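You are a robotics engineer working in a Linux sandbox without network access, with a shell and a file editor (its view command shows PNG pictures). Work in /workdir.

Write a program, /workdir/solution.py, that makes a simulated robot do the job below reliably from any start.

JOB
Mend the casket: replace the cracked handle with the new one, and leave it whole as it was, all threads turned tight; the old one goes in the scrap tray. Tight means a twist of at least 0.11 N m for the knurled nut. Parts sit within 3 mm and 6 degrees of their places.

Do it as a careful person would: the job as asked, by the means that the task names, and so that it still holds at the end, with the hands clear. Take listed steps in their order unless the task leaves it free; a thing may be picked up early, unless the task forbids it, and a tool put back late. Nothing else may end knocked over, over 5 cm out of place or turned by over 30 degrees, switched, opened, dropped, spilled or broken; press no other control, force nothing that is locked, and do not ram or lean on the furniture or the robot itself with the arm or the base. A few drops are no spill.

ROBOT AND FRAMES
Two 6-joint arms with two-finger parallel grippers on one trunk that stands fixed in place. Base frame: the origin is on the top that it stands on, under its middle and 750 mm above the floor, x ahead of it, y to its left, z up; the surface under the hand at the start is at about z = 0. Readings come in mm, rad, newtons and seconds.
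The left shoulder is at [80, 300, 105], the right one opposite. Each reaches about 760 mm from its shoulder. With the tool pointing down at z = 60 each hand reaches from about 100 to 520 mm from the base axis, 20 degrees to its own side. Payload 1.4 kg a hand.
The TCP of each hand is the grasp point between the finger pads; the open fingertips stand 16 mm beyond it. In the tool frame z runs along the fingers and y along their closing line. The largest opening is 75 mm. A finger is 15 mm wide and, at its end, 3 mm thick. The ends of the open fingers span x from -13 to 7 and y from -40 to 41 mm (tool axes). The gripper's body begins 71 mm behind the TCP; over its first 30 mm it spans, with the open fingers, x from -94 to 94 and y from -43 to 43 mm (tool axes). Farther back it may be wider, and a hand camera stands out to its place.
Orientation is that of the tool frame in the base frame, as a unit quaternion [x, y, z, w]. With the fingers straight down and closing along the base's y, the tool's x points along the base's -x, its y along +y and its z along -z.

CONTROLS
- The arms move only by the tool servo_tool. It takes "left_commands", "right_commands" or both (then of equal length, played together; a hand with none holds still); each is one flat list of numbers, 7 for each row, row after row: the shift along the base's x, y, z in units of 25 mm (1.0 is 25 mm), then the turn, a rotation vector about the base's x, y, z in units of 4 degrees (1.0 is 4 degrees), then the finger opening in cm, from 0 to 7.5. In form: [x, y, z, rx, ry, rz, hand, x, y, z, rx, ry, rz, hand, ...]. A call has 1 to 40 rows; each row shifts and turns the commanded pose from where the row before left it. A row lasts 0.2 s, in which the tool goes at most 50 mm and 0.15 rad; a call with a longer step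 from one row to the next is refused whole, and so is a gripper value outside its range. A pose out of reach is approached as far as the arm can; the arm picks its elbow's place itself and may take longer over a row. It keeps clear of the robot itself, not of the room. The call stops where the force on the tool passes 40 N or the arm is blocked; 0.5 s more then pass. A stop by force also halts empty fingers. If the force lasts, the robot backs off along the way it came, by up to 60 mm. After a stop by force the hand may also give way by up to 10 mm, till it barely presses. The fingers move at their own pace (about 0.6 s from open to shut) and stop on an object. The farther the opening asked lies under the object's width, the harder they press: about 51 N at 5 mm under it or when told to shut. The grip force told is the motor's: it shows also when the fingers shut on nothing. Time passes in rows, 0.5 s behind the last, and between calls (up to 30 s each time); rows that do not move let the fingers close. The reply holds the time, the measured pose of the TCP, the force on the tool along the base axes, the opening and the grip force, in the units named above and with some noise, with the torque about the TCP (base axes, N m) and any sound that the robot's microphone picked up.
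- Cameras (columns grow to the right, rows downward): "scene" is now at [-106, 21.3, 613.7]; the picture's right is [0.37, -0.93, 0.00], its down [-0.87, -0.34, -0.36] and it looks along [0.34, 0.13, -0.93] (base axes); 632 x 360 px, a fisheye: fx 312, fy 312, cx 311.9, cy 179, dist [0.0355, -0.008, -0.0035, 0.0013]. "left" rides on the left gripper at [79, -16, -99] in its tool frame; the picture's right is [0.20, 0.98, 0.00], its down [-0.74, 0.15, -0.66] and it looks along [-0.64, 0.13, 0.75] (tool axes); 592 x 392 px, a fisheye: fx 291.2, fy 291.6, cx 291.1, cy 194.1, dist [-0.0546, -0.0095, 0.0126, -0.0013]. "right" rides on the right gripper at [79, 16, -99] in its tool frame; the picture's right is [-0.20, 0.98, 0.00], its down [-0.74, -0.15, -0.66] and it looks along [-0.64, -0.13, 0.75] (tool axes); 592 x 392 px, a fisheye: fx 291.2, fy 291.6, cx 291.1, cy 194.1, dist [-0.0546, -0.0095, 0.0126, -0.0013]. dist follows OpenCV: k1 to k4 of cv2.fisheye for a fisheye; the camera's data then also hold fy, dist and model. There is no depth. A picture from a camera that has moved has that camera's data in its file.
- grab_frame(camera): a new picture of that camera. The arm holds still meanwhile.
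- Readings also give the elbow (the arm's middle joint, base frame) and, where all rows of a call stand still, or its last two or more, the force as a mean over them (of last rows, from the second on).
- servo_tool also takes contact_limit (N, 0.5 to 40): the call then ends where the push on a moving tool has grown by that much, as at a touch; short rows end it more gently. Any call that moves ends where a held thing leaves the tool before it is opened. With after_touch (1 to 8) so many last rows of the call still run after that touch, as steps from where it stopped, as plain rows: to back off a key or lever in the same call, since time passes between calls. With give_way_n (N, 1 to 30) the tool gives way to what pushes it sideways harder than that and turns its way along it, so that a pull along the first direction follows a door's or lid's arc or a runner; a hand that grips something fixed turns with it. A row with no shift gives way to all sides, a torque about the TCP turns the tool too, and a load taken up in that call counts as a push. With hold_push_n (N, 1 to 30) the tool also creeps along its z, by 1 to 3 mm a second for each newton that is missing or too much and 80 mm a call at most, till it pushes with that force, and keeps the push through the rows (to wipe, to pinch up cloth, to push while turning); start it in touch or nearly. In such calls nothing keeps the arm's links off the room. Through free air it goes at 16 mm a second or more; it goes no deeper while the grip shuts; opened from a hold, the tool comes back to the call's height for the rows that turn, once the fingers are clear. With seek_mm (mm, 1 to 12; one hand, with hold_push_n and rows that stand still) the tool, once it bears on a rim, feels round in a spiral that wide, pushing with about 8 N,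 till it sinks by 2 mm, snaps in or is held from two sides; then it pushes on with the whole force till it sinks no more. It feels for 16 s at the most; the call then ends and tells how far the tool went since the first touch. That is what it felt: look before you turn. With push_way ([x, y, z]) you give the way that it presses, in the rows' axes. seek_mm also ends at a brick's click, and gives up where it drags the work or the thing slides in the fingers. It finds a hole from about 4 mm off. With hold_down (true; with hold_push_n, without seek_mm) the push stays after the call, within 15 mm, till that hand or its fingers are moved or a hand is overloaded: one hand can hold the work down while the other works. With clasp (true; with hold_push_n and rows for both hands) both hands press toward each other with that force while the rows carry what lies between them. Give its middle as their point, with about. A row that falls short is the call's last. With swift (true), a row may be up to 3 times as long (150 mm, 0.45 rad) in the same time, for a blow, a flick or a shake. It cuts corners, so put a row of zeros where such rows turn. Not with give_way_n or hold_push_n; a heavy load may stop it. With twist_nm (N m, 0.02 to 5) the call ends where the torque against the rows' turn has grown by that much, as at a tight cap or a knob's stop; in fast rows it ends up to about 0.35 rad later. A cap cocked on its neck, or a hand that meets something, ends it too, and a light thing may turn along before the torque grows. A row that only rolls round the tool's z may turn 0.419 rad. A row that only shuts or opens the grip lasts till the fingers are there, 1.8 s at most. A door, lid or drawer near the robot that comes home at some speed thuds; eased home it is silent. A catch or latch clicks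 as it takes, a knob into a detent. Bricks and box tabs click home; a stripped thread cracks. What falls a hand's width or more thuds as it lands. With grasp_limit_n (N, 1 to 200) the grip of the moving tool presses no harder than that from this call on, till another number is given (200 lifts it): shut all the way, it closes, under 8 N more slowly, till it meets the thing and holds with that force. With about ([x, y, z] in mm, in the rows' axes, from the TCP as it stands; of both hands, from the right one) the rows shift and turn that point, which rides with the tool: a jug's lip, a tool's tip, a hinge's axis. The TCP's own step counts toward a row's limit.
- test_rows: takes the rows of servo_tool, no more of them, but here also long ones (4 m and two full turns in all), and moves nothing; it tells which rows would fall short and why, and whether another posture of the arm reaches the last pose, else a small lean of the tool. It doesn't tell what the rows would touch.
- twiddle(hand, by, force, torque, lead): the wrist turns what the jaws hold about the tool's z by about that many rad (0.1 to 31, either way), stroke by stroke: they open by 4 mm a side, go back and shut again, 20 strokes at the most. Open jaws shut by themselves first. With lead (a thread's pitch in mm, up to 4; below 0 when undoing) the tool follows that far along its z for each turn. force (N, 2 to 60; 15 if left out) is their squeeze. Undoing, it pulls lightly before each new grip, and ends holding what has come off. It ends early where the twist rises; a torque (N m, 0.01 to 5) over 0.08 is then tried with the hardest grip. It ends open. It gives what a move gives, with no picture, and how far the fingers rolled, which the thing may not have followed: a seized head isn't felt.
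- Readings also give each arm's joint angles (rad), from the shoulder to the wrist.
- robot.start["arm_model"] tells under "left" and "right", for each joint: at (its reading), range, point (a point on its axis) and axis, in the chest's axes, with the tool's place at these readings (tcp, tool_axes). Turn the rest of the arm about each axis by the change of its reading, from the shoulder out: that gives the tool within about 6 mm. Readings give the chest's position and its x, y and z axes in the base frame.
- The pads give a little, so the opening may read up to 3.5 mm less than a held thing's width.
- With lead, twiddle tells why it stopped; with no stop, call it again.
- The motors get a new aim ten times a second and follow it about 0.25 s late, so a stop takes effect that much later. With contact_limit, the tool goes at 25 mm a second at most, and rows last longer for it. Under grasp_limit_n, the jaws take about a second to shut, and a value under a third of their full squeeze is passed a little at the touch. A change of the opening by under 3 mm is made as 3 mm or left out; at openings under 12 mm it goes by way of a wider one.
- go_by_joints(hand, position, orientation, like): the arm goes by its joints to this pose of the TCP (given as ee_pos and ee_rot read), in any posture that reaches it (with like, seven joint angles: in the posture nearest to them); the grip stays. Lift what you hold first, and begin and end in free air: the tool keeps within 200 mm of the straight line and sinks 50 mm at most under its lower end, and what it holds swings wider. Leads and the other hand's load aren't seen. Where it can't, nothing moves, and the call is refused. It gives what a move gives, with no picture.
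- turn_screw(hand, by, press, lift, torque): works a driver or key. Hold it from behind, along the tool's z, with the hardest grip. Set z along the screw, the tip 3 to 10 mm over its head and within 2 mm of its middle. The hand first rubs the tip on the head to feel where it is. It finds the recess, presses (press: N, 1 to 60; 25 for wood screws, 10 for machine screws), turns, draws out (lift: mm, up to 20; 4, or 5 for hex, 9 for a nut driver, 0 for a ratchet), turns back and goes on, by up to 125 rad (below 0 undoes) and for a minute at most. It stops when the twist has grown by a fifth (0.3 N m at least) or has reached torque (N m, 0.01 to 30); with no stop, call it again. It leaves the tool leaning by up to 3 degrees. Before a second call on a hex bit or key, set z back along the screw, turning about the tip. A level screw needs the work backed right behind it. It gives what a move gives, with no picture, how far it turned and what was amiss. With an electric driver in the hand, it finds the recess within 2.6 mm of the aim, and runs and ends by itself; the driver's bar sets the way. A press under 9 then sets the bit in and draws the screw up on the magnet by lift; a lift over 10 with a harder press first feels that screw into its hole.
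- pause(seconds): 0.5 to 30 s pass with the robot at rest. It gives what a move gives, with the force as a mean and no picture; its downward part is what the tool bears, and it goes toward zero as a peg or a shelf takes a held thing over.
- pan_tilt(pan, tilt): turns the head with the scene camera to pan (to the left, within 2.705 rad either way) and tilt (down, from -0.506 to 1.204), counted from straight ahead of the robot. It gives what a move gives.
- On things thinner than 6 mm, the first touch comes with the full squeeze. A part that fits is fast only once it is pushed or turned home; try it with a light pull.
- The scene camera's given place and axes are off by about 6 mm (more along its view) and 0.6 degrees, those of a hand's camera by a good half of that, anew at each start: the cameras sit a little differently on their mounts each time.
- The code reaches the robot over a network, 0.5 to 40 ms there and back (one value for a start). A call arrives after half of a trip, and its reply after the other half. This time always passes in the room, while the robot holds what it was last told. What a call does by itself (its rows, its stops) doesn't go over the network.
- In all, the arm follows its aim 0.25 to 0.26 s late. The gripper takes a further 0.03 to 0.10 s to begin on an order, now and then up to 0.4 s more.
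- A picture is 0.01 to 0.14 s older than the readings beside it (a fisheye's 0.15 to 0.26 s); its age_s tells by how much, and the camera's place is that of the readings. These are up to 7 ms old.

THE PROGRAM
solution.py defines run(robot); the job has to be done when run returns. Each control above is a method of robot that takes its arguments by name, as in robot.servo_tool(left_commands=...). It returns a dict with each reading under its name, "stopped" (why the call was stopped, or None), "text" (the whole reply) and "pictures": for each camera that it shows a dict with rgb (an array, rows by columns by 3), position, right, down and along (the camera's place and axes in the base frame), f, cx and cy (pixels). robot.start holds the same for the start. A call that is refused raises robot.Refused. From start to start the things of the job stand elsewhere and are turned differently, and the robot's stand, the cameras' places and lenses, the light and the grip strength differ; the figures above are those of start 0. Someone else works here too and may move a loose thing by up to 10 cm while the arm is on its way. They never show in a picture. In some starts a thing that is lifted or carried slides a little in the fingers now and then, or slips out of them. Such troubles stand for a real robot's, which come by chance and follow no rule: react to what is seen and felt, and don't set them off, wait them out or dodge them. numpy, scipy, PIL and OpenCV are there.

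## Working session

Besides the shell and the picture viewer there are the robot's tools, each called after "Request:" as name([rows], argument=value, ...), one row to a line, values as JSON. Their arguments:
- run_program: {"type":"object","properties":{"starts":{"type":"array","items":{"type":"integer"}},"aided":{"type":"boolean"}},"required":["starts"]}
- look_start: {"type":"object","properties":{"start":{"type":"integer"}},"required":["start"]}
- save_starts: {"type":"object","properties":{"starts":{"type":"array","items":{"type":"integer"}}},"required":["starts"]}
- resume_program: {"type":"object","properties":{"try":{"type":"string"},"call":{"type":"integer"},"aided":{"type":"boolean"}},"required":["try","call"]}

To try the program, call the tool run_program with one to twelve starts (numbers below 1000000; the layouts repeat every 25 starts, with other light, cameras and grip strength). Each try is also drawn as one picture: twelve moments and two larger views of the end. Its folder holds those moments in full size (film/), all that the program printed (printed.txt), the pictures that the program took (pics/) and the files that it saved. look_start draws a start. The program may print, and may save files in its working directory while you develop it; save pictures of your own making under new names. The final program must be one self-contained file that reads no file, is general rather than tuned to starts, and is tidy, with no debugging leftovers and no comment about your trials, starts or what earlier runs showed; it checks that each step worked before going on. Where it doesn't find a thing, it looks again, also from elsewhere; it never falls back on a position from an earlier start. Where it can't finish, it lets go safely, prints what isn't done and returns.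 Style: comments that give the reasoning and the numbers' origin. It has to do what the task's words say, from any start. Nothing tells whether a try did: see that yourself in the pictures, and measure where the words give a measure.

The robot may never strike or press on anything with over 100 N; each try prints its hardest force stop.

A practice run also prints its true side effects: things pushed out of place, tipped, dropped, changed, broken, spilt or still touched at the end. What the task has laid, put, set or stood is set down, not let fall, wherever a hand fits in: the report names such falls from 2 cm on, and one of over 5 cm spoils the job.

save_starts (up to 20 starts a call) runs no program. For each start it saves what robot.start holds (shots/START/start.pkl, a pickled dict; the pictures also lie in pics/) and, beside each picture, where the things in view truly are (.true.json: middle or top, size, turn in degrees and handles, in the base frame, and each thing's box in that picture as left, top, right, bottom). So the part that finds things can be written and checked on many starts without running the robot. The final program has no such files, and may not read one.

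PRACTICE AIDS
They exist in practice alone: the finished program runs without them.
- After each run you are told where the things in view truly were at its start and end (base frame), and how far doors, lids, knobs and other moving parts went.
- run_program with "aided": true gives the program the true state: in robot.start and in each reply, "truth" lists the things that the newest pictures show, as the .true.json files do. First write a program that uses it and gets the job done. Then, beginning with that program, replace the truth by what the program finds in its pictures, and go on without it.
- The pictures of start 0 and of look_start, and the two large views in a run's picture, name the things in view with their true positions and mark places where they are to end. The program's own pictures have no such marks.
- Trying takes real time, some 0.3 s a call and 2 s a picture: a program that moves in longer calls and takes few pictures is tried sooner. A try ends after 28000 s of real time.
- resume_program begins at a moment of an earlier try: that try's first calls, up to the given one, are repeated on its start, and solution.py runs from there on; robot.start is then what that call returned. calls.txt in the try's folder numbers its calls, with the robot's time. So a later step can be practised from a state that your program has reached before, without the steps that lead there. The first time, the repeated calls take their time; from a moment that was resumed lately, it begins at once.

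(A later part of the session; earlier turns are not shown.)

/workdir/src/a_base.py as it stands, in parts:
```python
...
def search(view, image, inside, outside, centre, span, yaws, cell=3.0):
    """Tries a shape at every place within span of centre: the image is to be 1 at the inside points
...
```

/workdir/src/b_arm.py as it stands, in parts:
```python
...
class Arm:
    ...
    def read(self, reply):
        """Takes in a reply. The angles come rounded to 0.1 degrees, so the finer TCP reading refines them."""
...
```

```bash
cd /workdir && cat > show.py <<'EOF'
import sys,glob,re
# show.py run from_step to_step
t=open(glob.glob(f'runs/{sys.argv[1]}*/dev.txt')[0] if not glob.glob(f'runs/{sys.argv[1]}/dev.txt') else f'runs/{sys.argv[1]}/dev.txt').read().split('\n')
a,b=int(sys.argv[2]),int(sys.argv[3]); k=0
for l in t:
    if a<=k<=b and not re.match(r'(left|right|chest|head|time)[_ ]',l):
        l=re.sub(r'cask \[(\S+)\.0, (\S+)\.0, (\S+)\.0\]',r'c\1,\2,\3',l); l=re.sub(r'\[ +','[',l); l=re.sub(r' +',' ',l); l=l.replace('True, ','').replace('pinch ','').replace('None ','').replace(', ',' ')
        if len(sys.argv)<5 or re.search(sys.argv[4],l): print(l[:230])
    m=re.match(r'== step (\d+)',l)
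    if m: k=int(m.group(1))+1
EOF
python3 show.py 012_start0 5 9
```

```text
 plan -1.607457452916297 0.06981317007977328 0.0 0
172 t318 over (399 31 12 4) [-1.5 4.4 114.4] w 36.9 F [2.9 -2.9 2.4] Mz 0.01 c200,124,42 -92.0 0 cra[0 -1 80]-92/0
181 t326 old handle (430 3 11 0) [1.7 1. 87.6] w 18.4 F [1.1 -0.9 2.4] Mz -0.02 c200,124,42 -92.0 0 cra[0 0 80]-92/2
184 t330 old lifted (406 10 17 2) [-0.7 1.5 117.2] w 18.4 F [1.1 -0.2 -3.4] Mz 0.01 c200,124,42 -92.0 0 cra[-3 0 109]-92/2
 [249.14 369.44 0. ] 0.5867961049079895
 tray [251.46 368.65 -0.01] -5.4547816389299 0.6060606060606061
 tray (array([246.7  365.95 -0.01]) np.float64(-2.023133927184799) np.float64(0.8961038961038961))
191 t340 in tray [246.7 -26.6 27.2] w 18.4 F [-0.1 1.4 8.1] Mz -0.08 c200,124,42 -92.0 0 cra[246 -31 22]0/0
== step 5 done at call 195
 plan 0.9773843811168244 -1.6108246195776363 0.0 0
 handle [393.33 111.25 -7.12] [-0. 0.01 0.97] 0.9247311827956989
 handle [392.09 109.19 -5.38] [0.01 -0.01 0.97] 0.9420289855072463
 in hand [-25.69 0.17 22.33] [-0.56 -0.52 0.39] 0.9555555555555556 holes [array([-70.9  -140.17 -3.63]) array([63.92 -226.32 -2.4 ])]
214 t369 handle over (510 103 8 2) [24.8 6.2 114.8] w 18.0 F [3.1 -3.5 1.9] Mz 0.07 c200,124,42 -92.0 0 new[-1 5 112]-92/0
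 in hand [-24.9 -0.16 20.54] [-0.51 0.41 0.21] 0.8651685393258427 holes [array([80.05 6.74 95.24]) array([-79.93 6.33 92.92])]
 [0.55 0.81 0.82]
222 t376 handle aligned (526 104 8 1) [25.2 0.7 106.5] w 18.0 F [1.3 -0.4 -0.5] Mz -0.04 c200,124,42 -92.0 0 new[0 -1 104]-91/1 col[50 -37 66]-93/0
 in hand [-24.94 -0.08 20.58] [-0.44 0.37 0.12] 0.9310344827586207 holes [array([80.16 1.17 86.33]) array([-79.84 -0.01 85.68])]
 [1.59 0.45 -0.06]
230 t383 handle aligned (487 88 6 1) [24.1 0.8 106.6] w 18.0 F [0.7 -1.6 0.7] Mz 0.05 c200,124,42 -92.0 0 new[-1 0 104]-91/1 col[50 -37 66]-93/0
 in hand [-24.94 -0.1 20.57] [-0.22 0.37 0.08] 0.8636363636363636 holes [array([79.05 1.43 86.29]) array([-80.94 0.12 86.04])]
233 t386 handle entered (521 114 8 1) [25.9 2.3 103.3] w 18.0 F [2.8 -4.2 6.7] Mz 0.02 c200,124,42 -92.0 0 new[0 1 100]-91/1 col[50 -37 66]-93/0
 in hand [-24.07 0.07 20.98] [-0.8 2. -0.13] 0.8522727272727273 holes [array([81.52 2.81 84.38]) array([-78.43 1.13 80.82])]
236 t389 handle seated (482 91 10 3) [23.7 2.2 98.6] w 18.0 F [-1.7 -3.8 20.3] Mz 0.11 c200,124,42 -92.0 0 new[-1 1 94]-91/5 col[50 -37 66]-93/0
 in hand [-22.1 -0.77 17.91] [-2.21 4.09 0.57] 0.5955056179775281 holes [array([80.66 2.28 83.48]) array([-79.31 3.07 80.32])]
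240 t393 handle left (483 121 8 1) [27.6 5.7 113. ] w 36.0 F [0.3 1.7 -3.8] Mz -0.01 c200,124,42 -92.0 0 new[0 -1 80]-92/0 col[50 -37 66]-93/0
== step 6 done at call 240
243 t396 over (525 125 12 5) [46.9 -36.1 111.9] w 38.9 F [-4.6 2.1 -2.4] Mz -0.06 c200,124,42 -92.0 0 col[50 -37 66]-93/0
 settle [0.11 0.19 0.54]
251 t404 at collar (538 175 11 2) [50.9 -40.8 68. ] w 38.9 F [1.9 0.5 1.2] Mz 0.05 c200,124,42 -92.0 0 col[50 -37 66]-93/0
254 t406 shut (520 173 11 1) [50.8 -40.6 68. ] w 25.5 F [-0.3 0.4 -0.3] Mz 0.03 c200,124,42 -92.0 0 col[52 -40 66]-95/0
257 t410 carried (551 184 6 2) [80.7 2.6 93.2] w 25.5 F [3.4 -2.7 1.7] Mz -0.01 c200,124,42 -92.0 0 col[82 3 92]-95/0
 settle [0.06 0.28 0. ]
265 t416 aligned (554 178 6 0) [79.7 1. 91.9] w 25.5 F [1.1 0.5 0.7] Mz 0.01 c200,124,42 -92.0 0 col[81 2 90]-95/0
268 t419 entered (545 187 3 2) [80.5 2.1 89.2] w 25.5 F [2.8 -2.7 10.6] Mz 0.05 c200,124,42 -92.0 0 col[82 3 88]-96/2
272 t423 seated (532 211 7 1) [83.9 6. 71.3] w 36.6 F [-0.7 0. 4.3] Mz 0.01 c200,124,42 -92.0 0 col[86 4 80]-129/90
== step 7 done at call 273
276 t427 over (619 171 4 3) [-49.8 -36. 110.2] w 36.7 F [-2.8 5.3 -2.3] Mz -0.06 c200,124,42 -92.0 0 
 settle [0.21 0.45 0.49]
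282 t433 at collar (705 169 6 1) [-50.2 -39.2 68. ] w 36.7 F [0. 0.3 0.4] Mz -0.02 c200,124,42 -92.0 0 col[-50 -37 66]-92/0
285 t435 shut (669 183 2 1) [-50.6 -39.1 68. ] w 25.8 F [-0.7 0.3 -0.2] Mz 0.0 c200,124,42 -92.0 0 col[-49 -39 66]-93/0
288 t439 carried (590 123 9 3) [-81.1 4.9 94.1] w 25.8 F [-1.5 4.3 -3.1] Mz -0.07 c200,124,42 -92.0 0 col[-79 5 92]-93/0
 settle [0.79 0.5 0.21]
296 t446 aligned (592 143 0 1) [-80.3 1.2 91.8] w 25.8 F [1.1 -0.2 -0.4] Mz 0.02 c200,124,42 -92.0 0 col[-78 1 90]-92/1
299 t448 entered (632 151 1 2) [-78. 2.4 87.8] w 25.7 F [2.1 -3.3 8.7] Mz 0.09 c200,124,42 -92.0 0 col[-76 2 87]-98/13
303 t452 seated (683 173 14 1) [-75.5 3.8 73.4] w 36.6 F [0.2 0. 4.5] Mz 0.02 c200,124,42 -92.0 0 col[-76 6 81]-138/90
== step 8 done at call 304
307 t457 over (448 127 8 3) [48.7 44.6 110.8] w 36.7 F [1.6 -3.4 2.2] Mz -0.07 c200,124,42 -92.0 0 nut[51 40 69]81/0
 settle [0.47 -0.06 0.84]
315 t465 at nut (467 132 2 1) [50.2 40.8 69.1] w 36.7 F [-2.2 -0.1 -0.2] Mz 0.04 c200,124,42 -92.0 0 nut[51 40 69]81/0
318 t467 shut (496 134 4 0) [50.5 40.6 68.8] w 23.8 F [-1.5 0.5 1.4] Mz 0.01 c200,124,42 -92.0 0 nut[51 41 69]80/0
321 t471 carried (578 140 3 3) [79.1 6.2 98.5] w 23.8 F [-4.5 1.2 -0.5] Mz 0.09 c200,124,42 -92.0 0 col[92 -2 80]-123/88 nut[79 6 98]80/0
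 settle [7.07 -1.03 -4.38]
329 t478 aligned (569 138 2 6) [80.5 7.2 97.5] w 23.8 F [0.3 -3. 17.5] Mz 0.05 c200,124,42 -92.0 0 col[94 -2 80]-137/91 nut[81 7 97]80/1
332 t481 entered (569 143 5 2) [80.6 7.2 97.4] w 23.8 F [1.9 -2.9 17.8] Mz -0.05 c200,124,42 -92.0 0 col[94 -2 80]-137/91 nut[81 7 97]81/1
335 t487 started (548 187 16 4) [94.5 8.8 97.6] w 24.0 F [-2. -0.3 13.7] Mz 0.02 c200,124,42 -92.0 0 col[92 -6 80]-107/79 nut[95 7 98]-23/3
339 t497 stroke 0 [5.38 0.17 1.64] G34.2 [81.3 2.8 88.8] w 0.0 F [2.8 -1.1 3.3] Mz 0.05 c200,124,42 -92.0 0 col[96 -12 70]-88/20
341 t498 turned (514 155 4 1) [81.1 3.5 88.5] w 0.0 F [2.4 -2.1 3. ] Mz 0.06 c200,124,42 -92.0 0 col[96 -12 70]-88/20
343 t506 stroke 1 [0.08 -0.16 -0.63] G6.4 [80.9 0.1 86.5] w 5.4 F [4. -1.3 0.3] Mz 0.05 c200,123,42 -92.0 0 col[97 -11 70]-88/20
345 t514 stroke 2 [0.69 -0.43 -0.69] G3.6 [78.7 1.6 86.8] w 5.4 F [3.4 -1.6 1.8] Mz 0.03 c200,123,42 -92.0 0 col[97 -11 70]-88/19
347 t522 stroke 3 [1.06 -0.51 1.17] G7.4 [80.8 1.3 86.6] w 5.4 F [4.6 -0.2 -0.6] Mz 0.05 c199,123,42 -92.0 0 col[97 -12 70]-88/19
349 t530 stroke 4 [1.45 0.52 -0.75] G3.1 [79.6 1.7 85.9] w 5.4 F [3.3 -1.4 0.9] Mz 0.05 c199,123,42 -92.0 0 col[97 -12 70]-88/19
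351 t531 turned (504 151 6 4) [80.1 -0.2 85.7] w 5.3 F [4.9 -1.9 1.7] Mz 0.03 c199,123,42 -92.0 0 col[97 -12 70]-88/19
353 t540 stroke 5 [0.27 -1.21 -0.01] G3.6 [80.7 -0.2 86.1] w 5.4 F [3.3 -1.9 1.4] Mz 0.04 c199,123,42 -91.0 0 col[97 -12 70]-88/19
355 t548 stroke 6 [0.76 -0.33 0.14] G6.7 [80.7 -0.3 84.8] w 5.4 F [4.6 -0.8 0.3] Mz 0.05 c199,122,42 -91.0 0 col[97 -12 70]-88/19
357 t555 stroke 7 [0.18 -0.38 -0.47] G3.5 [80.4 -0.1 84.4] w 5.4 F [5.5 -2.1 1.8] Mz 0.05 c199,122,42 -91.0 0 col[98 -12 70]-88/19
359 t563 stroke 8 [-0.43 0.88 -0.01] G6.3 [80.3 -0.3 82.8] w 5.4 F [4.9 -0.4 1.8] Mz 0.06 c198,122,42 -91.0 0 col[98 -13 70]-88/19
361 t564 turned (520 155 0 2) [81.1 -1.1 82.9] w 5.4 F [4.9 -0.8 1.3] Mz 0.04 c198,122,42 -91.0 0 col[98 -13 70]-87/19
363 t573 stroke 9 [0.41 -0.36 -0.15] G6.2 [81.2 -0.7 83.5] w 5.4 F [4.6 -0.6 -0.2] Mz 0.05 c198,122,42 -91.0 0 col[102 -12 69]-87/16
365 t581 stroke 10 [0.23 0.89 1.29] G6.0 [81.2 -0.1 83.2] w 5.4 F [5.1 -1. 1.3] Mz 0.03 c198,122,42 -91.0 0 col[102 -12 69]-87/16
367 t589 stroke 11 [0.79 -0.81 -0.42] G6.4 [80.7 0.3 83.4] w 5.4 F [5.8 -0.7 1.4] Mz 0.04 c198,122,42 -91.0 0 col[102 -11 69]-87/16
372 t598 test 0 1 G0.0 lag [-9. 28. -30. -9. -7. -37.] [78.5 5.5 83.8] w 35.4 F [-3.3 1. -2.4] Mz 0.08 c198,122,42 -91.0 0 col[102 -11 69]-87/16
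373 t600 test 0 2 G0.0 lag [-3. 29. -37. -3. -8. -34.] [79.6 5.8 82.4] w 35.4 F [-2.9 3.7 -2.4] Mz 0.05 c198,122,42 -91.0 0 col[102 -11 69]-87/16
374 t602 test 0 3 G0.0 lag [-3. 25. -32. 8. -9. -31.] [79.7 5. 83.1] w 35.4 F [-0.8 3.1 -2.3] Mz 0.07 c198,122,42 -91.0 0 col[102 -11 69]-87/16
375 t603 test 0 4 G0.1 lag [-10. 6. -6. 9. -9. -39.] [79.1 6.5 83. ] w 35.4 F [3.3 -1.2 1. ] Mz 0.05 c198,122,42 -91.0 0 col[102 -11 69]-87/16
376 t605 test 0 5 G0.0 lag [-5. 0. -2. 10. -8. -34.] [79.9 5.3 82.8] w 35.4 F [2.6 -2.3 1.7] Mz 0.03 c198,122,42 -91.0 0 col[102 -11 69]-87/16
378 t606 tested (558 133 3 2) [78.9 4.7 83.4] w 35.4 F [3.8 -2. 1.4] Mz 0.07 c198,122,42 -91.0 0 col[102 -11 69]-87/16
386 t618 test 3 1 G3.8 lag [-3. 35. -30. 1. -19. -28.] [79.8 1.7 84.3] w 5.4 F [-0.9 3.5 -0.1] Mz 0.08 c198,122,42 -91.0 0 col[102 -11 69]-87/16
387 t619 test 3 2 G3.1 lag [-4. 31. -29. -1. -21. -31.] [80.2 2.2 84.1] w 5.4 F [-2.2 3.7 0.6] Mz 0.05 c198,122,42 -91.0 0 col[102 -11 69]-87/16
388 t621 test 3 3 G3.1 lag [0. 27. -27. 7. -19. -29.] [81.3 2.7 84.4] w 5.4 F [-1.4 3.6 -0.8] Mz 0.06 c198,122,42 -91.0 0 col[102 -11 69]-87/16
389 t622 test 3 4 G3.3 lag [-5. 12. -4. 12. -27. -30.] [82. 2.7 84.3] w 5.4 F [4.1 -0.2 1.8] Mz 0.08 c198,122,42 -91.0 0 col[102 -11 69]-87/16
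390 t624 test 3 5 G4.0 lag [-6. 3. 2. 9. -31. -34.] [82.3 2.2 84.5] w 5.6 F [5.2 -1.2 2.5] Mz 0.07 c198,122,42 -91.0 0 col[102 -11 69]-87/16
392 t625 tested (486 141 6 0) [82.7 1.5 84.6] w 5.6 F [3.5 -2.2 2.6] Mz 0.05 c198,122,42 -91.0 0 col[102 -11 69]-87/16
401 t638 test 5 1 G5.9 lag [-5. 28. -26. -4. -19. -26.] [79.8 2.1 84.3] w 5.4 F [-2.1 4.5 0.2] Mz 0.04 c198,121,42 -91.0 0 col[103 -11 69]-87/16
402 t640 test 5 2 G6.0 lag [-2. 37. -33. 2. -19. -29.] [80.4 2.6 84.1] w 5.4 F [-3. 2.6 0.6] Mz 0.06 c198,121,42 -91.0 0 col[103 -11 69]-87/16
403 t642 test 5 3 G6.6 lag [-4. 28. -29. 7. -23. -28.] [81.4 3.1 84.2] w 5.4 F [-0.7 4.8 -0.3] Mz 0.09 c198,121,42 -91.0 0 col[103 -11 69]-87/16
404 t643 test 5 4 G6.0 lag [-4. 8. -2. 9. -28. -29.] [82.4 2.7 84.3] w 5.4 F [5.7 -1.3 1.3] Mz 0.1 c198,121,42 -91.0 0 col[103 -11 69]-87/16
405 t644 test 5 5 G6.6 lag [-7. 6. -1. 9. -36. -33.] [83.1 2.2 84.5] w 5.4 F [3.4 -0.7 1.8] Mz 0.07 c198,121,42 -91.0 0 col[103 -11 69]-87/16
407 t646 tested (456 136 2 1) [83.6 1.9 84.4] w 5.4 F [2.8 -2.3 2.2] Mz 0.07 c198,121,42 -91.0 0 col[103 -11 69]-87/16
416 t659 test 8 1 G11.0 lag [-3. 33. -29. -3. -21. -29.] [80.3 2.3 84.4] w 5.4 F [-2.9 2.9 -0.1] Mz 0.12 c198,121,42 -91.0 0 col[103 -11 69]-87/16
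417 t661 test 8 2 G10.2 lag [-4. 33. -30. -2. -23. -28.] [80.9 2.5 84.3] w 5.4 F [-2.3 5. -0.9] Mz 0.1 c198,121,42 -91.0 0 col[103 -11 69]-87/16
418 t662 test 8 3 G9.9 lag [-5. 32. -30. 7. -26. -28.] [81.9 3.1 84.6] w 5.4 F [-0.7 4.5 -1.2] Mz 0.1 c198,121,42 -91.0 0 col[103 -11 69]-87/16
419 t664 test 8 4 G10.0 lag [-1. 10. -2. 8. -27. -26.] [82.9 2.7 84.7] w 5.4 F [3.8 -1.8 1.9] Mz 0.11 c198,121,42 -91.0 0 col[103 -11 69]-87/16
420 t666 test 8 5 G11.2 lag [-2. 3. 2. 8. -30. -25.] [82.9 1.6 84.6] w 5.4 F [5.7 -0.4 1.9] Mz 0.08 c198,121,42 -91.0 0 col[103 -11 69]-87/16
422 t667 tested (462 136 2 0) [83.3 1.7 84.7] w 5.4 F [4.8 -1.4 2.5] Mz 0.1 c198,121,42 -91.0 0 col[103 -11 69]-87/16
429 t678 test 11 1 G12.4 lag [1. 31. -28. -1. -19. -27.] [80.5 1.3 84.3] w 5.3 F [-2.6 3.3 -0.1] Mz 0.1 c198,121,42 -91.0 0 col[103 -11 69]-87/16
430 t680 test 11 2 G12.7 lag [-0. 32. -28. -2. -21. -29.] [80.8 1.9 84.4] w 5.3 F [-1.1 3.1 -0.2] Mz 0.07 c198,121,42 -91.0 0 col[103 -11 69]-87/16
431 t682 test 11 3 G12.9 lag [4. 30. -29. 9. -17. -21.] [81.7 2.4 84.5] w 5.3 F [-2.2 4.2 -0.6] Mz 0.07 c198,121,42 -91.0 0 col[103 -11 69]-87/16
432 t683 test 11 4 G13.1 lag [1. 11. -3. 11. -24. -22.] [82.6 2.4 84.5] w 5.3 F [4.9 -1. 1.2] Mz 0.12 c198,121,42 -91.0 0 col[103 -11 69]-87/16
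433 t685 test 11 5 G12.8 lag [-0. 7. 0. 10. -29. -25.] [83.2 1.7 84.7] w 5.4 F [5. -0.4 1.5] Mz 0.09 c198,121,42 -91.0 0 col[103 -11 69]-87/16
435 t686 tested (467 136 2 0) [83.1 1.6 84.5] w 5.4 F [5.4 -0.4 2.1] Mz 0.09 c198,121,42 -91.0 0 col[103 -11 69]-87/16
444 t699 test 15 1 G17.8 lag [-2. 32. -35. -0. -3. -32.] [80.9 3. 82.9] w 5.3 F [-2.9 3. -3.5] Mz 0.07 c198,121,42 -91.0 0 col[103 -11 69]-87/16
445 t701 test 15 2 G17.2 lag [6. 29. -34. -2. -12. -24.] [81.5 3.4 83. ] w 5.3 F [-2.8 3.3 -2.8] Mz 0.11 c198,121,42 -91.0 0 col[103 -11 69]-87/16
446 t702 test 15 3 G17.4 lag [0. 32. -36. 10. -22. -28.] [82.6 3.9 83.2] w 5.3 F [-1.9 4.5 -3.8] Mz 0.1 c198,121,42 -91.0 0 col[103 -11 69]-87/16
447 t704 test 15 4 G17.0 lag [1. 2. -3. 7. -25. -27.] [83.4 3.1 83.2] w 5.3 F [4.7 -0.6 0.9] Mz 0.07 c198,121,42 -91.0 0 col[103 -11 69]-87/16
448 t706 test 15 5 G17.4 lag [0. 5. -5. 11. -29. -21.] [84. 2.3 83.4] w 5.3 F [5.5 -0.3 0.8] Mz 0.09 c198,121,42 -91.0 0 col[103 -11 69]-87/16
450 t706 tested (460 135 7 0) [84.1 2.1 83.3] w 5.3 F [4.5 -0.5 0.8] Mz 0.07 c198,121,42 -91.0 0 col[103 -11 69]-87/16
459 t720 test 20 1 G21.9 lag [1. 33. -32. -2. -16. -30.] [80.4 2.6 83.9] w 5.3 F [-1.8 3.8 0.6] Mz 0.06 c198,121,42 -91.0 0 col[103 -11 69]-87/16
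460 t721 test 20 2 G22.1 lag [6. 32. -31. -3. -13. -26.] [81.1 2.9 84. ] w 5.3 F [-2.5 2.9 -0.4] Mz 0.12 c198,121,42 -91.0 0 col[103 -11 69]-87/16
461 t723 test 20 3 G21.8 lag [1. 32. -31. 7. -21. -26.] [82.3 3.3 84.3] w 5.3 F [-1. 4.3 -0.6] Mz 0.09 c198,121,42 -91.0 0 col[103 -11 69]-87/16
462 t724 test 20 4 G22.6 lag [1. 7. -2. 9. -25. -29.] [83. 2.6 84.2] w 5.3 F [4.4 0.6 1.6] Mz 0.15 c198,121,42 -91.0 0 col[103 -11 69]-87/16
463 t726 test 20 5 G22.3 lag [3. 6. -1. 10. -26. -24.] [83.5 1.8 84.3] w 5.3 F [4.1 -0.1 2.6] Mz 0.08 c198,121,42 -91.0 0 col[103 -11 69]-87/16
465 t727 tested (462 140 2 0) [83.7 1.9 84.2] w 5.3 F [5.2 -0.6 2.5] Mz 0.08 c198,121,42 -91.0 0 col[103 -11 69]-87/16
== step 9 done at call 467
```

```bash
cd /workdir && echo 30; python3 show.py 012_start30 5 6; echo 10; python3 show.py 012_start10 5 6;  echo 41; python3 show.py 012_start41 5 6
```

```text
30
 plan -1.7037005151315845 -6.938893903907228e-18 0.0 0
173 t318 over (392 38 11 5) [-0.6 -0.8 113.5] w 36.9 F [3.3 -2.6 2.6] Mz 0.04 c275,140,42 -97.0 0 cra[-1 -1 80]-97/0
178 t323 old handle (430 7 10 1) [-0.6 -1.3 89.3] w 18.2 F [2. -0.6 1. ] Mz 0.09 c275,140,42 -97.0 0 cra[-1 -2 80]-98/3
181 t326 old lifted (381 15 10 2) [-1.4 -1.8 116.1] w 18.2 F [0.6 -0.4 -3. ] Mz -0.02 c275,140,42 -97.0 0 cra[-2 -2 107]-97/3
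 [246.15 314.11 0. ] 0.6056901812553406
 tray [236.51 309.47 -0.01] 6.383499831816835 0.7741935483870968
 tray (array([241.82 314.78 -0.01]) np.float64(-1.1932994914106698) np.float64(0.958904109589041))
188 t336 in tray [165. 62.6 35.1] w 18.2 F [-0.6 0. 1.4] Mz 0.03 c275,140,42 -97.0 0 cra[164 59 27]0/3
== step 5 done at call 192
 plan -2.792526803190927 -1.7057492571557342 0.0 0
 handle [304.36 -83.66 -1.63] [0. -0.01 -2.81] 0.47244094488188976
 handle [304.02 -82.41 -2.37] [0.01 -0.01 -2.8 ] 0.37681159420289856
 in hand [-22.1 0.5 27.8] [-1.35 1.87 0.01] 0.6086956521739131 holes [array([-175.74 -133.41 -0.11]) array([-249.01 8.74 -5.07])]
211 t365 handle over (411 30 5 3) [23.7 -0.7 119.8] w 18.2 F [2.8 -3.8 0.9] Mz -0.05 c275,140,42 -97.0 0 new[10 -2 114]83/2
 in hand [-21.36 0.09 26.71] [0.23 2.29 -0.06] 0.6559139784946236 holes [array([81.71 0.15 95.08]) array([-78.26 -0.32 92.16])]
 [-0.01 -0.08 0.53]
215 t368 handle aligned (404 25 6 1) [23.5 0. 111.8] w 18.2 F [4. -1.8 2.5] Mz -0.09 c275,140,42 -97.0 0 new[10 -1 107]83/2
 in hand [-19.75 -0.05 26.15] [0.43 1.86 0.01] 0.6444444444444445 holes [array([82.68 0.35 85.67]) array([-77.31 -0.91 87.35])]
 [0.12 0.12 0.26]
221 t373 handle aligned (403 11 8 1) [20.5 0.1 111.4] w 18.2 F [3.3 -1.4 2. ] Mz 0.06 c275,140,42 -97.0 0 new[7 -1 106]82/2
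 in hand [-18.98 -0.12 25.82] [0.68 1.7 0.01] 0.686046511627907 holes [array([80.75 -0.04 86.03]) array([-79.25 0.26 86.25])]
224 t376 handle entered (426 9 8 1) [19.8 -0.7 108.1] w 18.2 F [4.1 -2.7 5.7] Mz -0.03 c275,140,42 -97.0 0 new[6 -2 103]82/1
 in hand [-19.65 -0.05 26.33] [0.23 2.49 -0.1 ] 0.6823529411764706 holes [array([79.46 -0.95 83.64]) array([-80.52 -1.33 80.99])]
227 t379 handle seated (423 10 5 6) [20.2 -0.8 107. ] w 18.2 F [-1.5 -4.8 18.4] Mz 0.14 c275,140,42 -97.0 0 new[6 -2 101]82/1
 in hand [-18.56 -0.11 26.37] [0.37 4.07 -0.19] 0.6896551724137931 holes [array([80.5  -1.3  83.75]) array([-79.43 -1.76 79.06])]
231 t383 handle left (353 4 3 2) [19.7 -2.4 114.4] w 36.1 F [-1.8 0. -2.5] Mz 0.09 c275,140,42 -97.0 0 new[6 -10 100]82/14
== step 6 done at call 231
10
 plan -1.6232395785704932 2.220446049250313e-16 0.0 0
170 t320 over (352 0 9 3) [3.6 0.1 112.3] w 37.4 F [3.8 -2.8 1.8] Mz 0.07 c280,154,42 -93.0 0 cra[0 -2 80]-93/0
176 t326 old handle (407 1 13 0) [-0.2 -0.7 88.2] w 18.2 F [-0.7 1.6 0.3] Mz -0.01 c280,154,42 -93.0 0 cra[0 -2 80]-93/0
179 t330 old lifted (357 0 15 1) [0.5 -0.5 117.7] w 18.2 F [0.1 0.3 -2.8] Mz -0.04 c280,154,42 -93.0 0 cra[0 -2 109]-93/0
 [244.72 369.57 0. ] 0.6398394703865051
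 tray [239.48 361.8 -0. ] 9.359153703174874 0.9
 tray (array([246.44 368.32 0. ]) np.float64(-0.34803536591260553) np.float64(0.9733333333333334))
186 t339 in tray [207. 59.6 37.8] w 18.2 F [-0.4 0.8 1.3] Mz -0.05 c280,154,42 -93.0 0 cra[205 58 30]0/0
== step 5 done at call 190
 plan -1.5358897417550104 -1.6242367496176162 0.0 0
 handle [426.44 131.57 -10.28] [0.01 0.01 -1.56] 0.7788461538461539
 handle [423.59 131.55 -10.68] [0.01 0.01 -1.56] 0.007246376811594203
 in hand [-25.55 -0.42 26.74] [-0.13 0.19 -0.56] 0.042105263157894736 holes [array([66.01 -132.13 -11.05]) array([-93.54 -144.19 -11.4 ])]
207 t363 handle over (392 17 5 0) [25.1 -1.2 119.6] w 17.4 F [4.3 -1.4 0.9] Mz -0.05 c280,154,42 -93.0 0 new[68 -6 123]81/7 col[49 -39 66]-94/0
 in hand [-24.11 -1.5 30.1 ] [0.1 0.92 0.34] 0.10416666666666667 holes [array([80.78 -0.32 90.46]) array([-79.2  1.67 88.77])]
 [-0.34 -0.18 0.54]
215 t370 handle aligned (402 21 6 0) [24.4 -1.4 116.2] w 17.4 F [0.1 1.4 -2.9] Mz -0.04 c280,154,42 -93.0 0 col[49 -39 66]-94/0
 in hand [-24.11 -1.66 34.57] [3.91 1.18 1.08] 0.1595744680851064 holes [array([79.7  -0.99 82.34]) array([-80.28 1.51 81.84])]
 [0.35 -1.53 0.21]
223 t377 handle aligned (407 21 2 1) [26.5 1.8 119.8] w 17.4 F [-3. 2.8 -4. ] Mz -0.04 c280,154,42 -93.0 0 col[49 -39 66]-94/0
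 in hand [-23.45 -1.79 37.68] [6.66 -0.97 2. ] 0.1797752808988764 holes [array([82.38 -0.3  79.78]) array([-77.52 1.09 85.26])]
226 t380 handle entered (407 19 0 0) [24. 4.1 115.2] w 17.4 F [2.9 -1.6 1.7] Mz -0.1 c280,154,42 -93.0 0 
 in hand [-23.3 -2.06 36.86] [6.8 0.04 1.9 ] 0.13333333333333333 holes [array([81.35 1.6  79.39]) array([-78.63 1.07 76.62])]
229 t382 handle seated (420 38 1 4) [26. 2.7 96.4] w 17.4 F [2.7 -4.1 1.2] Mz 0.05 c280,154,42 -93.0 0 col[49 -39 66]-94/0
 in hand [-24.57 -2.65 36.02] [7.18 -1.33 2.4 ] 0.14772727272727273 holes [array([81.58 -0.59 58.77]) array([-78.38 1.81 61.63])]
233 t386 handle left (400 39 4 3) [25.8 1.5 114.2] w 36.5 F [0.2 0.1 -2.6] Mz -0.01 c280,154,42 -93.0 0 col[49 -39 66]-94/0
== step 6 done at call 233
41
 plan 1.3156266958308611 -1.3962634015954651 0.0 0
173 t325 over (368 11 24 1) [0.4 3.9 114.1] w 36.7 F [4.8 -0.7 1.6] Mz -0.07 c368,260,42 -105.0 0 cra[0 -1 80]-105/0
182 t334 old handle (447 0 27 2) [-0.4 -0.1 89.6] w 18.4 F [-0.4 -1.5 1.1] Mz -0.03 c368,260,42 -105.0 0 cra[0 -1 80]-105/0
185 t337 old lifted (365 7 27 3) [-0.4 -0. 117.3] w 18.4 F [0.6 -0.4 -3.9] Mz 0.04 c368,260,42 -105.0 0 cra[0 -1 107]-105/0
 [184.97 154.54 1.75] 0.6436519026756287
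 tray [190.1 155.57 1.78] 1.295526191313465 0.7115384615384616
 tray (array([189.09 155.34 1.78]) np.float64(-0.2128722467104572) np.float64(0.8076923076923077))
192 t349 in tray [-141.8 126.9 43.8] w 18.4 F [-1.2 -3.1 15.2] Mz 0.04 c368,260,42 -105.0 0 cra[-145 127 34]101/8
== step 5 done at call 196
 plan 0.3490658503988662 1.315340327317763 0.0 0
 handle [191.48 20.12 -3.82] [-0.01 0.01 0.35] 0.7388059701492538
 handle [188.18 20.19 -0.15] [-0.02 -0. 0.35] 0.8043478260869565
 in hand [-24.56 -0.63 25.38] [1.12 0.24 0.07] 0.9438202247191011 holes [array([-320.51 156.9  0.9 ]) array([-230.29 24.76 0.97])]
214 t375 handle over (448 81 13 2) [-25. 1.4 122.1] w 18.2 F [-5.9 -0.3 -3.2] Mz -0.08 c368,260,42 -105.0 0 new[0 0 116]75/0 nut[-51 41 69]9/0
 in hand [-24.26 -1.02 24.36] [1.68 0.55 0.24] 0.8764044943820225 holes [array([-80.59 1.19 98.05]) array([79.41 0.23 97.76])]
 [0.52 -0.21 0.32]
222 t383 handle aligned (455 94 10 2) [-24.5 1.4 110. ] w 18.2 F [3.4 -1. 1.3] Mz 0.06 c368,260,42 -105.0 0 new[0 0 104]75/1 nut[-51 41 69]9/0
 in hand [-24.14 -1.07 24.48] [2.02 0.92 0.22] 0.8522727272727273 holes [array([-80.21 1.19 86.47]) array([79.78 1.35 84.77])]
 [0.16 0.82 0.48]
230 t390 handle aligned (460 89 15 1) [-24.8 0.1 110.2] w 18.2 F [1.4 -0.3 1.8] Mz 0.05 c368,260,42 -105.0 0 new[0 -1 104]74/0 nut[-51 41 69]9/0
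 in hand [-24.13 -1.06 24.53] [1.95 0.9 0.25] 0.8863636363636364 holes [array([-80.44 0.26 86.39]) array([79.56 -0.84 85.37])]
233 t393 handle entered (479 81 15 4) [-25.4 2.4 107.7] w 18.2 F [2.4 0.6 7.8] Mz -0.06 c368,260,42 -105.0 0 new[0 1 102]75/1 nut[-51 41 69]9/0
 in hand [-24.11 -1.03 24.52] [1.68 0.88 0.24] 0.8636363636363636 holes [array([-81.08 2.65 83.87]) array([78.92 2.02 82.96])]
236 t396 handle seated (508 95 20 16) [-25.6 3.4 107.5] w 18.2 F [-0.1 1.8 16.4] Mz -0.08 c368,260,42 -105.0 0 new[-1 2 101]75/1 nut[-51 41 69]9/0
 in hand [-23.95 -1.13 24.33] [2.22 1.29 0.26] 0.8863636363636364 holes [array([-81.27 2.48 84.09]) array([78.72 2.06 82.88])]
240 t399 handle left (449 84 15 5) [-25.2 5. 112.5] w 36.2 F [0.7 1.4 -2.6] Mz -0.05 c368,260,42 -105.0 0 new[0 7 95]75/32 nut[-51 41 69]9/0
== step 6 done at call 240
```

```bash
cd /workdir && echo 9; python3 show.py 012_start9 3 5 | cut -c1-200
```

```text
9
 sweep 0.42000000000000004 -2.2285568246889564 0.47144317531104185
94 t175 over (455 156 14 3) [-78. -0.4 110.2] w 37.1 F [-5.4 9.6 -4.4] Mz -0.03 c357,22,42 -90.0 0 col[-80 0 71]-90/0 nut[-80 0 81]-90/0
97 t182 over (380 24 15 1) [-79.9 1. 115.4] w 37.1 F [-8.2 7.3 -5.2] Mz 0.07 c357,22,42 -90.0 0 col[-80 0 71]-90/0 nut[-80 0 81]-90/0
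 settle [2.16 -0.06 1.61]
105 t190 at nut (368 64 18 4) [-78. -0.1 83. ] w 37.1 F [0.1 0.8 -2.3] Mz -0.06 c357,22,42 -90.0 0 col[-80 0 71]-90/0 nut[-80 0 81]-90/0
107 t194 stroke 0 86.1 [-0.46 -1.36 1.96] [-79.9 0.7 84.1] w 23.8 F [-3.8 8.9 1. ] Mz -0.1 c357,22,42 -90.0 0 col[-80 0 71]-90/0 nut[-80 0 82]61/0
109 t195 turned (464 173 3 1) [-80.2 0.2 84.3] w 23.8 F [-4.6 9.7 -0.6] Mz -0.09 c357,22,42 -90.0 0 col[-80 0 71]-90/0 nut[-80 0 82]63/0
113 t204 stroke 1 86.4 [-2.87 0.43 -2.09] [-79.6 -2.3 86.4] w 23.5 F [-3.8 8.5 0.4] Mz -0.1 c357,22,42 -90.0 0 col[-80 -1 71]-91/0 nut[-80 0 82]-144/0
115 t211 stroke 2 86.8 [-1.74 0.62 -1.64] [-79.5 -2.2 89.9] w 23.5 F [-3.8 8.8 0. ] Mz -0.07 c356,22,42 -90.0 0 col[-80 -2 71]-91/0 nut[-80 -1 83]10/0
117 t218 stroke 3 87.1 [1.45 -0.68 -0.92] [-78.8 -3.2 87.2] w 23.5 F [-3.6 9. -0.3] Mz -0.06 c356,22,42 -90.0 0 col[-80 -2 71]-91/0 nut[-80 -1 83]159/0
119 t224 stroke 4 87.5 [-0.47 0.99 0.14] [-79.2 -3. 88.6] w 23.5 F [-3.7 9.3 0.6] Mz -0.1 c356,22,42 -91.0 0 col[-80 -3 71]-91/0 nut[-80 -2 84]-50/0
121 t225 turned (473 183 2 0) [-78.6 -3.1 89.2] w 23.5 F [-3.8 9.6 0.4] Mz -0.08 c356,22,42 -91.0 0 col[-80 -3 71]-91/0 nut[-80 -2 84]-48/0
123 t232 stroke 5 87.8 [0.06 -0.21 0.86] [-78.8 -2.5 86.5] w 23.5 F [-3.7 9.1 -0.4] Mz -0.07 c356,22,42 -91.0 0 col[-80 -3 71]-91/0 nut[-80 -2 84]101/0
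125 t239 stroke 6 88.2 [-0.95 0.42 0.21] [-79.3 -1.7 88.6] w 23.5 F [-3.5 9.9 -0.1] Mz -0.07 c356,22,42 -91.0 0 col[-80 -2 71]-91/0 nut[-80 -1 84]-111/0
127 t246 stroke 7 88.5 [0.8 -0.36 0.3 ] [-79. -1. 89.6] w 23.5 F [-3.5 9. 0.7] Mz -0.07 c356,22,42 -91.0 0 col[-80 -2 71]-91/0 nut[-80 -1 85]39/0
129 t252 stroke 8 88.9 [-0.46 -0.45 0.2 ] [-79.3 -0.5 89.3] w 23.5 F [-3.9 9.7 -0.6] Mz -0.06 c356,22,42 -91.0 0 col[-80 -2 71]-91/0 nut[-80 -1 85]-169/0
131 t253 turned (451 178 4 2) [-79.1 -1.9 89. ] w 23.5 F [-3.7 9.8 -0.6] Mz -0.09 c356,22,42 -91.0 0 col[-80 -2 71]-91/0 nut[-80 -1 85]-168/0
133 t260 stroke 9 89.2 [-0.16 0.21 0.01] [-78.2 -3.3 88.6] w 23.5 F [-4.5 10.6 1.1] Mz -0.09 c355,22,42 -91.0 0 col[-80 -2 71]-92/0 nut[-80 -2 86]-20/0
135 t267 stroke 10 89.5 [0.37 0.18 -0.35] [-78.6 -3.1 89.9] w 23.5 F [-3.7 8.4 -1.1] Mz -0.1 c355,22,42 -91.0 0 col[-80 -2 71]-92/0 nut[-80 -2 86]130/0
137 t274 stroke 11 89.9 [0.34 -0.31 0.16] [-78.9 -1.8 90.9] w 23.5 F [-3.4 8.7 0.7] Mz -0.09 c355,23,42 -91.0 0 col[-81 -2 71]-92/0 nut[-80 -1 86]-79/0
139 t281 stroke 12 90.2 [1.89 -1.06 0.68] [-78.5 -2.6 90.9] w 23.5 F [-3.3 7.8 -0.5] Mz -0.08 c355,23,42 -91.0 0 col[-81 -2 71]-92/0 nut[-80 -1 87]69/0
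141 t282 turned (454 179 4 1) [-78.5 -3.1 91.4] w 23.5 F [-3.2 9.6 0.2] Mz -0.02 c355,23,42 -91.0 0 col[-81 -2 71]-92/0 nut[-80 -1 87]71/0
143 t289 stroke 13 90.6 [-0.37 0.98 -0.56] [-78.9 -3. 90.8] w 23.5 F [-3.6 8.7 -0.7] Mz -0.07 c355,23,42 -91.0 0 col[-81 -1 71]-92/0 nut[-80 -1 87]-139/0
145 t296 stroke 14 90.9 [-0.56 1.63 -0.45] [-84.3 1.4 91.5] w 23.5 F [-5.5 8.6 -3.7] Mz -0.08 c355,23,42 -91.0 0 col[-81 -1 71]-92/0 nut[-86 3 91]11/1
149 t303 free (294 39 5 1) [-78.4 1.5 82.3] w 5.1 F [6.7 -6.5 2.5] Mz -0.05 c355,22,42 -91.0 0 col[-79 -1 71]-89/0 nut[-76 29 75]85/90
152 t306 lifted nut (318 63 6 16) [-75.6 2.1 83.9] w 5.1 F [-3.3 2.9 -7.1] Mz 0.07 c352,24,45 -92.0 1 col[-79 -2 75]-90/1
155 t309 above (False 42 27 62 161) [-57.9 44.8 78.7] w 5.1 F [2.2 -2.9 8.3] Mz -0.1 c328,41,42 -105.0 0 col[-80 -2 71]-103/0
159 t314 put (False 45 23 63 147) [-59.2 45.4 79.7] w 37.1 F [-0.5 -0.2 -0.3] Mz 0.0 c328,41,42 -105.0 0 col[-80 -3 71]-103/0
== step 3 done at call 160
163 t318 over (False 39 17 95 301) [-66.8 -3.8 93.9] w 37.1 F [-6.4 7.8 -4.4] Mz -0.08 c328,41,42 -105.0 0 
166 t321 over (False 35 17 108 303) [-68. -4. 94.9] w 37.1 F [-6.3 8.5 -3.8] Mz -0.04 c328,41,42 -105.0 0 
169 t323 over (False 40 20 152 251) [-68.4 -5.1 95.7] w 37.1 F [-4.8 5.2 -2.6] Mz -0.07 c328,41,42 -105.0 0 
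 settle [1.33 -21.13 11.82]
177 t330 at collar (False 46 11 299 41) [-58.9 1.5 62.3] w 37.1 F [4. -4.2 10.5] Mz -0.03 c328,41,42 -105.0 0 col[-80 -3 71]-136/0
180 t334 shut (False 27 0 383 19) [-60.8 0. 62.2] w 0.3 F [-0.8 1.1 6.3] Mz -0.05 c328,41,42 -105.0 0 col[-80 -3 71]-136/0
183 t337 lifted collar (False 20 0 432 28) [-67.5 -4.3 67.6] w 0.3 F [-5.8 7.8 -2.9] Mz -0.04 c328,41,42 -105.0 0 
186 t340 above (False 86 63 369 112) [-35.2 -44.9 42.9] w 0.3 F [3.4 -5.3 1.5] Mz 0.02 c328,41,42 -105.0 0 
190 t345 put (False 78 49 378 143) [-38.1 -45.3 38.9] w 37.1 F [-5.1 4.2 -2.3] Mz -0.04 c328,41,42 -105.0 0 
== step 4 done at call 191
 plan -1.5769700704684517 -1.8041124150158794e-16 0.1 0
194 t350 over (False 24 9 190 17) [13.5 -5.2 89.9] w 37.1 F [4.4 -3.1 1.1] Mz 0.05 c328,41,42 -105.0 0 col[48 -43 66]-107/0 cra[0 -1 80]-105/1
197 t352 over (False 27 13 169 57) [13.6 -5.3 87.9] w 37.1 F [-2.1 3.6 -4.1] Mz -0.04 c328,41,42 -105.0 0 col[48 -43 66]-107/0 cra[0 -1 80]-105/1
200 t354 over (False 18 5 171 64) [13.2 -4.7 92.3] w 37.1 F [-4.1 5. -3.4] Mz -0.01 c328,41,42 -105.0 0 cra[1 -2 80]-105/0
209 t363 old handle (False 9 0 108 90) [9.3 -6.3 62.4] w 0.0 F [2.5 -2.8 6.7] Mz 0.01 c328,41,42 -105.0 0 cra[1 -2 80]-105/0
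212 t367 old lifted (False 13 0 73 27) [13.4 -4.1 101. ] w 0.0 F [-5.8 6.1 -4. ] Mz -0.01 c328,41,42 -105.0 0 cra[1 -2 80]-105/0
 [259.22 325.39 0. ] 0.6041268110275269
 tray [259.43 317.98 0.02] 7.228889081821818 0.638095238095238
 tray (array([259.15 323.51 0.03]) np.float64(-1.1636978431356397) np.float64(0.7012987012987013))
219 t377 in tray [304.9 90.4 18.7] w 0.0 F [1.4 1.7 1.3] Mz -0.08 c328,41,42 -105.0 0 
== step 5 done at call 223
```

```bash
cd /workdir && echo 12; python3 show.py 012_start12 9 9 | sed 's/F \[.*\] Mz/Mz/; s/col\[[^ ]* [^ ]* [^ ]*//; s/^[0-9]* t[0-9]* //' | cut -c1-150; echo 3;  python3 show.py 012_start3 10 10 'stroke|test' | sed 's/F \[.*\] Mz/Mz/; s/col\[[^ ]* [^ ]* [^ ]*//; s/^[0-9]* t[0-9]* //' | cut -c1-150; grep -h SOUND runs/012*/dev.txt | cut -c1-200 | sort | uniq -c
```

```text
12
over (456 127 5 6) [50. 40.2 108.2] w 36.6 Mz -0.02 c327,69,42 -94.0 0  nut[50 38 69]13/0
 settle [-0.11 -0.88 0.93]
at nut (505 145 2 5) [51.4 40.2 69. ] w 36.6 Mz 0.05 c327,69,42 -94.0 0  nut[50 38 69]13/0
shut (532 129 1 3) [50.9 40.3 70.2] w 23.9 Mz -0.01 c327,69,42 -94.0 0  nut[50 38 69]15/0
carried (625 157 8 6) [80.1 -1.1 95.6] w 23.9 Mz 0.04 c327,69,42 -94.0 0  nut[80 -4 94]14/0
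 settle [-1.06 0.61 0.33]
aligned (605 154 15 5) [81.1 -1.8 93.6] w 23.9 Mz 0.06 c327,69,42 -94.0 0  nut[81 -5 92]15/1
entered (597 154 13 5) [81.4 -1.2 92.2] w 23.9 Mz 0.03 c327,69,42 -94.0 0  nut[81 -4 91]14/1
started (592 195 2 2) [80.4 -0.5 88.7] w 23.9 Mz 0.07 c327,69,42 -94.0 0  nut[79 -2 87]-89/0
stroke 0 [1.8 -3.28 3.43] G6.7 [79.9 0.3 88.9] w 24.5 Mz 0.07 c327,69,42 -94.0 0  nut[80 -2 87]75/0
turned (592 196 13 1) [79.8 -0.1 88.6] w 24.5 Mz 0.09 c327,69,42 -94.0 0  nut[80 -2 87]74/0
stroke 1 [1.31 0.41 1.08] G8.1 [81. -0.4 86.8] w 23.9 Mz 0.02 c327,69,42 -94.0 0  nut[80 -1 86]-117/0
stroke 2 [-0.28 -0.64 -0.41] G7.2 [80.7 -0.2 87.6] w 24.5 Mz 0.01 c327,69,42 -94.0 0  nut[80 -1 86]50/0
stroke 3 [-0.56 -0.44 0.62] G7.3 [80.9 -0.2 86. ] w 23.9 Mz 0.07 c327,69,42 -94.0 0  nut[80 -1 85]-145/0
stroke 4 [1.24 -0.38 1.1 ] G6.7 [81.6 -0.2 85.4] w 24.5 Mz 0.05 c327,69,42 -94.0 0  nut[80 -1 85]20/0
turned (594 192 5 1) [81.3 -1.2 85.3] w 24.5 Mz 0.04 c327,69,42 -94.0 0  nut[80 -1 85]19/0
stroke 5 [-0.32 -0.49 -0.47] G7.3 [80.2 -0.3 85.2] w 24.5 Mz 0.06 c327,69,42 -94.0 0  nut[80 -1 84]-165/0
stroke 6 [0.18 0.79 -0.46] G8.3 [80.5 -0.1 85. ] w 23.9 Mz 0.05 c326,69,42 -94.0 0  nut[80 -1 84]3/0
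stroke 7 [1.12 -0.94 0.61] G7.6 [81.1 -0.2 83.8] w 24.5 Mz 0.03 c326,69,42 -94.0 0  nut[80 -1 83]169/0
stroke 8 [0.01 -0.23 0.67] G6.4 [81.1 -0.1 82.8] w 23.9 Mz 0.04 c326,69,42 -94.0 0  nut[80 -1 83]-24/0
turned (596 188 7 1) [80.9 -0.9 82.9] w 23.9 Mz 0.05 c326,69,42 -94.0 0  nut[80 -1 83]-25/0
stroke 9 [-0.17 0.15 -1.12] G6.8 [81. -0.7 84.1] w 24.5 Mz 0.05 c326,69,42 -94.0 0  nut[80 -1 82]141/0
stroke 10 [-0.28 0.26 -0.86] G7.6 [80.9 -0.1 84.3] w 23.9 Mz 0.07 c326,70,42 -94.0 0  nut[79 -1 81]-51/0
stroke 11 [0.63 -0.62 0.27] G5.9 [79.5 0.6 80.9] w 24.8 Mz 0.11 c326,70,42 -94.0 0  nut[79 -1 81]-70/0
test 0 1 G0.0 lag [7. 17. -26. 12. 8. -20.] [79.7 1.2 83.2] w 34.7 Mz 0.02 c326,70,42 -94.0 0  nut[79 -1 81]-70/0
test 0 2 G0.0 lag [7. 21. -32. 16. -6. -20.] [79.4 2.1 83.3] w 34.7 Mz 0.04 c326,70,42 -94.0 0  nut[79 -1 81]-70/0
test 0 3 G0.4 lag [8. 17. -26. 15. 9. -17.] [80.1 0.8 82.8] w 34.7 Mz 0.03 c326,70,42 -94.0 0  nut[79 -1 81]-70/0
test 0 4 G0.0 lag [8. -14. -3. 4. 8. -17.] [81. 2.5 80. ] w 34.7 Mz 0.04 c326,70,42 -94.0 0  nut[79 -1 81]-70/0
test 0 5 G0.1 lag [5. -18. 4. -1. 8. -14.] [80. 2.3 80.4] w 34.7 Mz 0.03 c326,70,42 -94.0 0  nut[79 -1 81]-70/0
tested (618 216 10 2) [78.8 2.1 80.6] w 34.7 Mz 0.05 c326,70,42 -94.0 0  nut[79 -1 81]-70/0
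test 3 1 G6.7 lag [9. 22. -24. 8. -4. -28.] [79.2 1.9 85.1] w 24.5 Mz 0.14 c326,70,42 -94.0 0  nut[79 -1 81]-70/0
test 3 2 G6.2 lag [7. 24. -29. 11. 6. -22.] [80.3 2.1 84.9] w 24.5 Mz 0.04 c326,70,42 -94.0 0  nut[79 -1 81]-70/0
test 3 3 G4.3 lag [9. 16. -19. 5. -7. -25.] [79.8 1.5 84.5] w 24.5 Mz 0.13 c326,70,42 -94.0 0  nut[79 -1 81]-70/0
test 3 4 G6.0 lag [7. -8. 6. -3. 3. -26.] [80.7 1.5 84.1] w 24.5 Mz 0.06 c326,70,42 -94.0 0  nut[79 -1 81]-70/0
test 3 5 G4.4 lag [9. -10. 7. 3. -8. -24.] [79.6 0.4 83.5] w 24.5 Mz 0.06 c326,70,42 -94.0 0  nut[79 -1 81]-70/0
tested (605 206 8 0) [80.3 0.1 83.6] w 24.2 Mz 0.11 c326,70,42 -94.0 0  nut[79 -1 81]-70/0
test 5 1 G7.5 lag [9. 24. -31. 15. -8. -29.] [79.8 1.6 84. ] w 24.5 Mz 0.15 c326,69,42 -94.0 0  nut[80 -1 81]-70/0
test 5 2 G8.2 lag [11. 22. -30. 14. -7. -23.] [80.5 1.7 84. ] w 24.5 Mz 0.09 c326,69,42 -94.0 0  nut[80 -1 81]-70/0
test 5 3 G6.8 lag [12. 19. -24. 15. 7. -27.] [80.5 -0.3 83.9] w 24.2 Mz 0.15 c326,69,42 -94.0 0  nut[80 -1 81]-71/0
test 5 4 G8.5 lag [10. -11. 9. 2. -10. -20.] [79.9 -0.2 83.5] w 24.5 Mz 0.1 c326,69,42 -94.0 0  nut[80 -1 81]-71/0
test 5 5 G6.3 lag [10. -11. 9. 3. -9. -27.] [79.7 0. 83.4] w 24.2 Mz 0.12 c326,69,42 -94.0 0  nut[80 -1 81]-71/0
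tested (607 195 15 0) [80. -0.1 83.2] w 24.2 Mz 0.17 c326,69,42 -94.0 0  nut[80 -1 81]-71/0
Traceback (most recent call last):
 File "solution.py" line 1026 in run
 f(*args); dump(job k)
 ~^^^^^^^
 File "solution.py" line 856 in screw_on
 arm.move(first)
 ~~~~~~~~^^^^^^^
 File "solution.py" line 377 in move
 stop = self.send(self.lead(path) opening **options)
 File "solution.py" line 335 in send
 reply = self.robot.servo_tool(**self.rows(aims[k:k + 40] openings[k:k + 40]) **options)
 File "solution.py" line 991 in g
= time.time(); r = f(**kw); s.log.append((name kw dict(r real=time.time() - t)))
 ~^^^^^^
 ~~~~~~~~~~~~^^
Refused: row 1 steps farther than a row can; nothing moved
real 563.5044620037079 cpu 20.606497468

3
stroke 0 [-0.73 -3.1 4.73] G8.9 [-79.7 -0.5 89.5] w 23.8 Mz 0.05 c166,41,42 -115.0 0  nut[-80 -1 87]106/0
stroke 1 [-0.59 -1.16 1.81] G6.3 [-79.7 -0.5 88.3] w 24.5 Mz 0.03 c166,41,42 -115.0 0  nut[-80 -1 86]-90/0
stroke 2 [-0.42 0.3 0.77] G5.8 [-79.9 -0.7 87.4] w 24.1 Mz 0.07 c166,41,42 -115.0 0  nut[-80 -1 86]75/0
stroke 3 [-0.08 -0.46 0.4 ] G6.5 [-79.8 -0.4 87.7] w 24.5 Mz 0.07 c166,41,42 -115.0 0  nut[-80 -1 85]-117/0
stroke 4 [-0.97 0.46 0.57] G8.4 [-80. 0.1 86.9] w 24.1 Mz 0.05 c166,41,42 -115.0 0  nut[-80 -1 84]51/0
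stroke 5 [0.03 -0.4 0.65] G3.8 [-80.2 0.5 87.5] w 24.1 Mz 0.04 c166,41,42 -115.0 0  nut[-80 -1 84]-135/0
stroke 6 [0.3 -0.58 0.14] G6.3 [-79.9 -0.2 86. ] w 24.5 Mz 0.07 c166,41,42 -115.0 0  nut[-80 -1 83]29/0
stroke 7 [-0.34 -0.24 0.47] G6.2 [-80.3 0.6 87.1] w 24.1 Mz 0.07 c165,41,42 -115.0 0  nut[-80 -2 83]-164/0
stroke 8 [-0.25 0.27 0.82] G6.0 [-80.5 1.4 83.7] w 24.5 Mz 0.03 c165,41,42 -115.0 0  nut[-80 -2 82]3/0
stroke 9 [0.62 0.66 0.28] G8.2 [-80.2 0.2 85.2] w 24.1 Mz 0.05 c165,41,42 -115.0 0  nut[-80 -2 82]171/0
stroke 10 [-0.53 -0.3 -0.29] G2.1 [-80.1 0.3 80.8] w 24.5 Mz 0.05 c165,42,42 -115.0 0  nut[-80 -2 81]42/0
stroke 11 stopped in row 12 (left hand): the held thing left the tool; the commanded pose is now the measured one [-1.29 1.05 0.85] G0.1 [-93.6 -4.2 8
```

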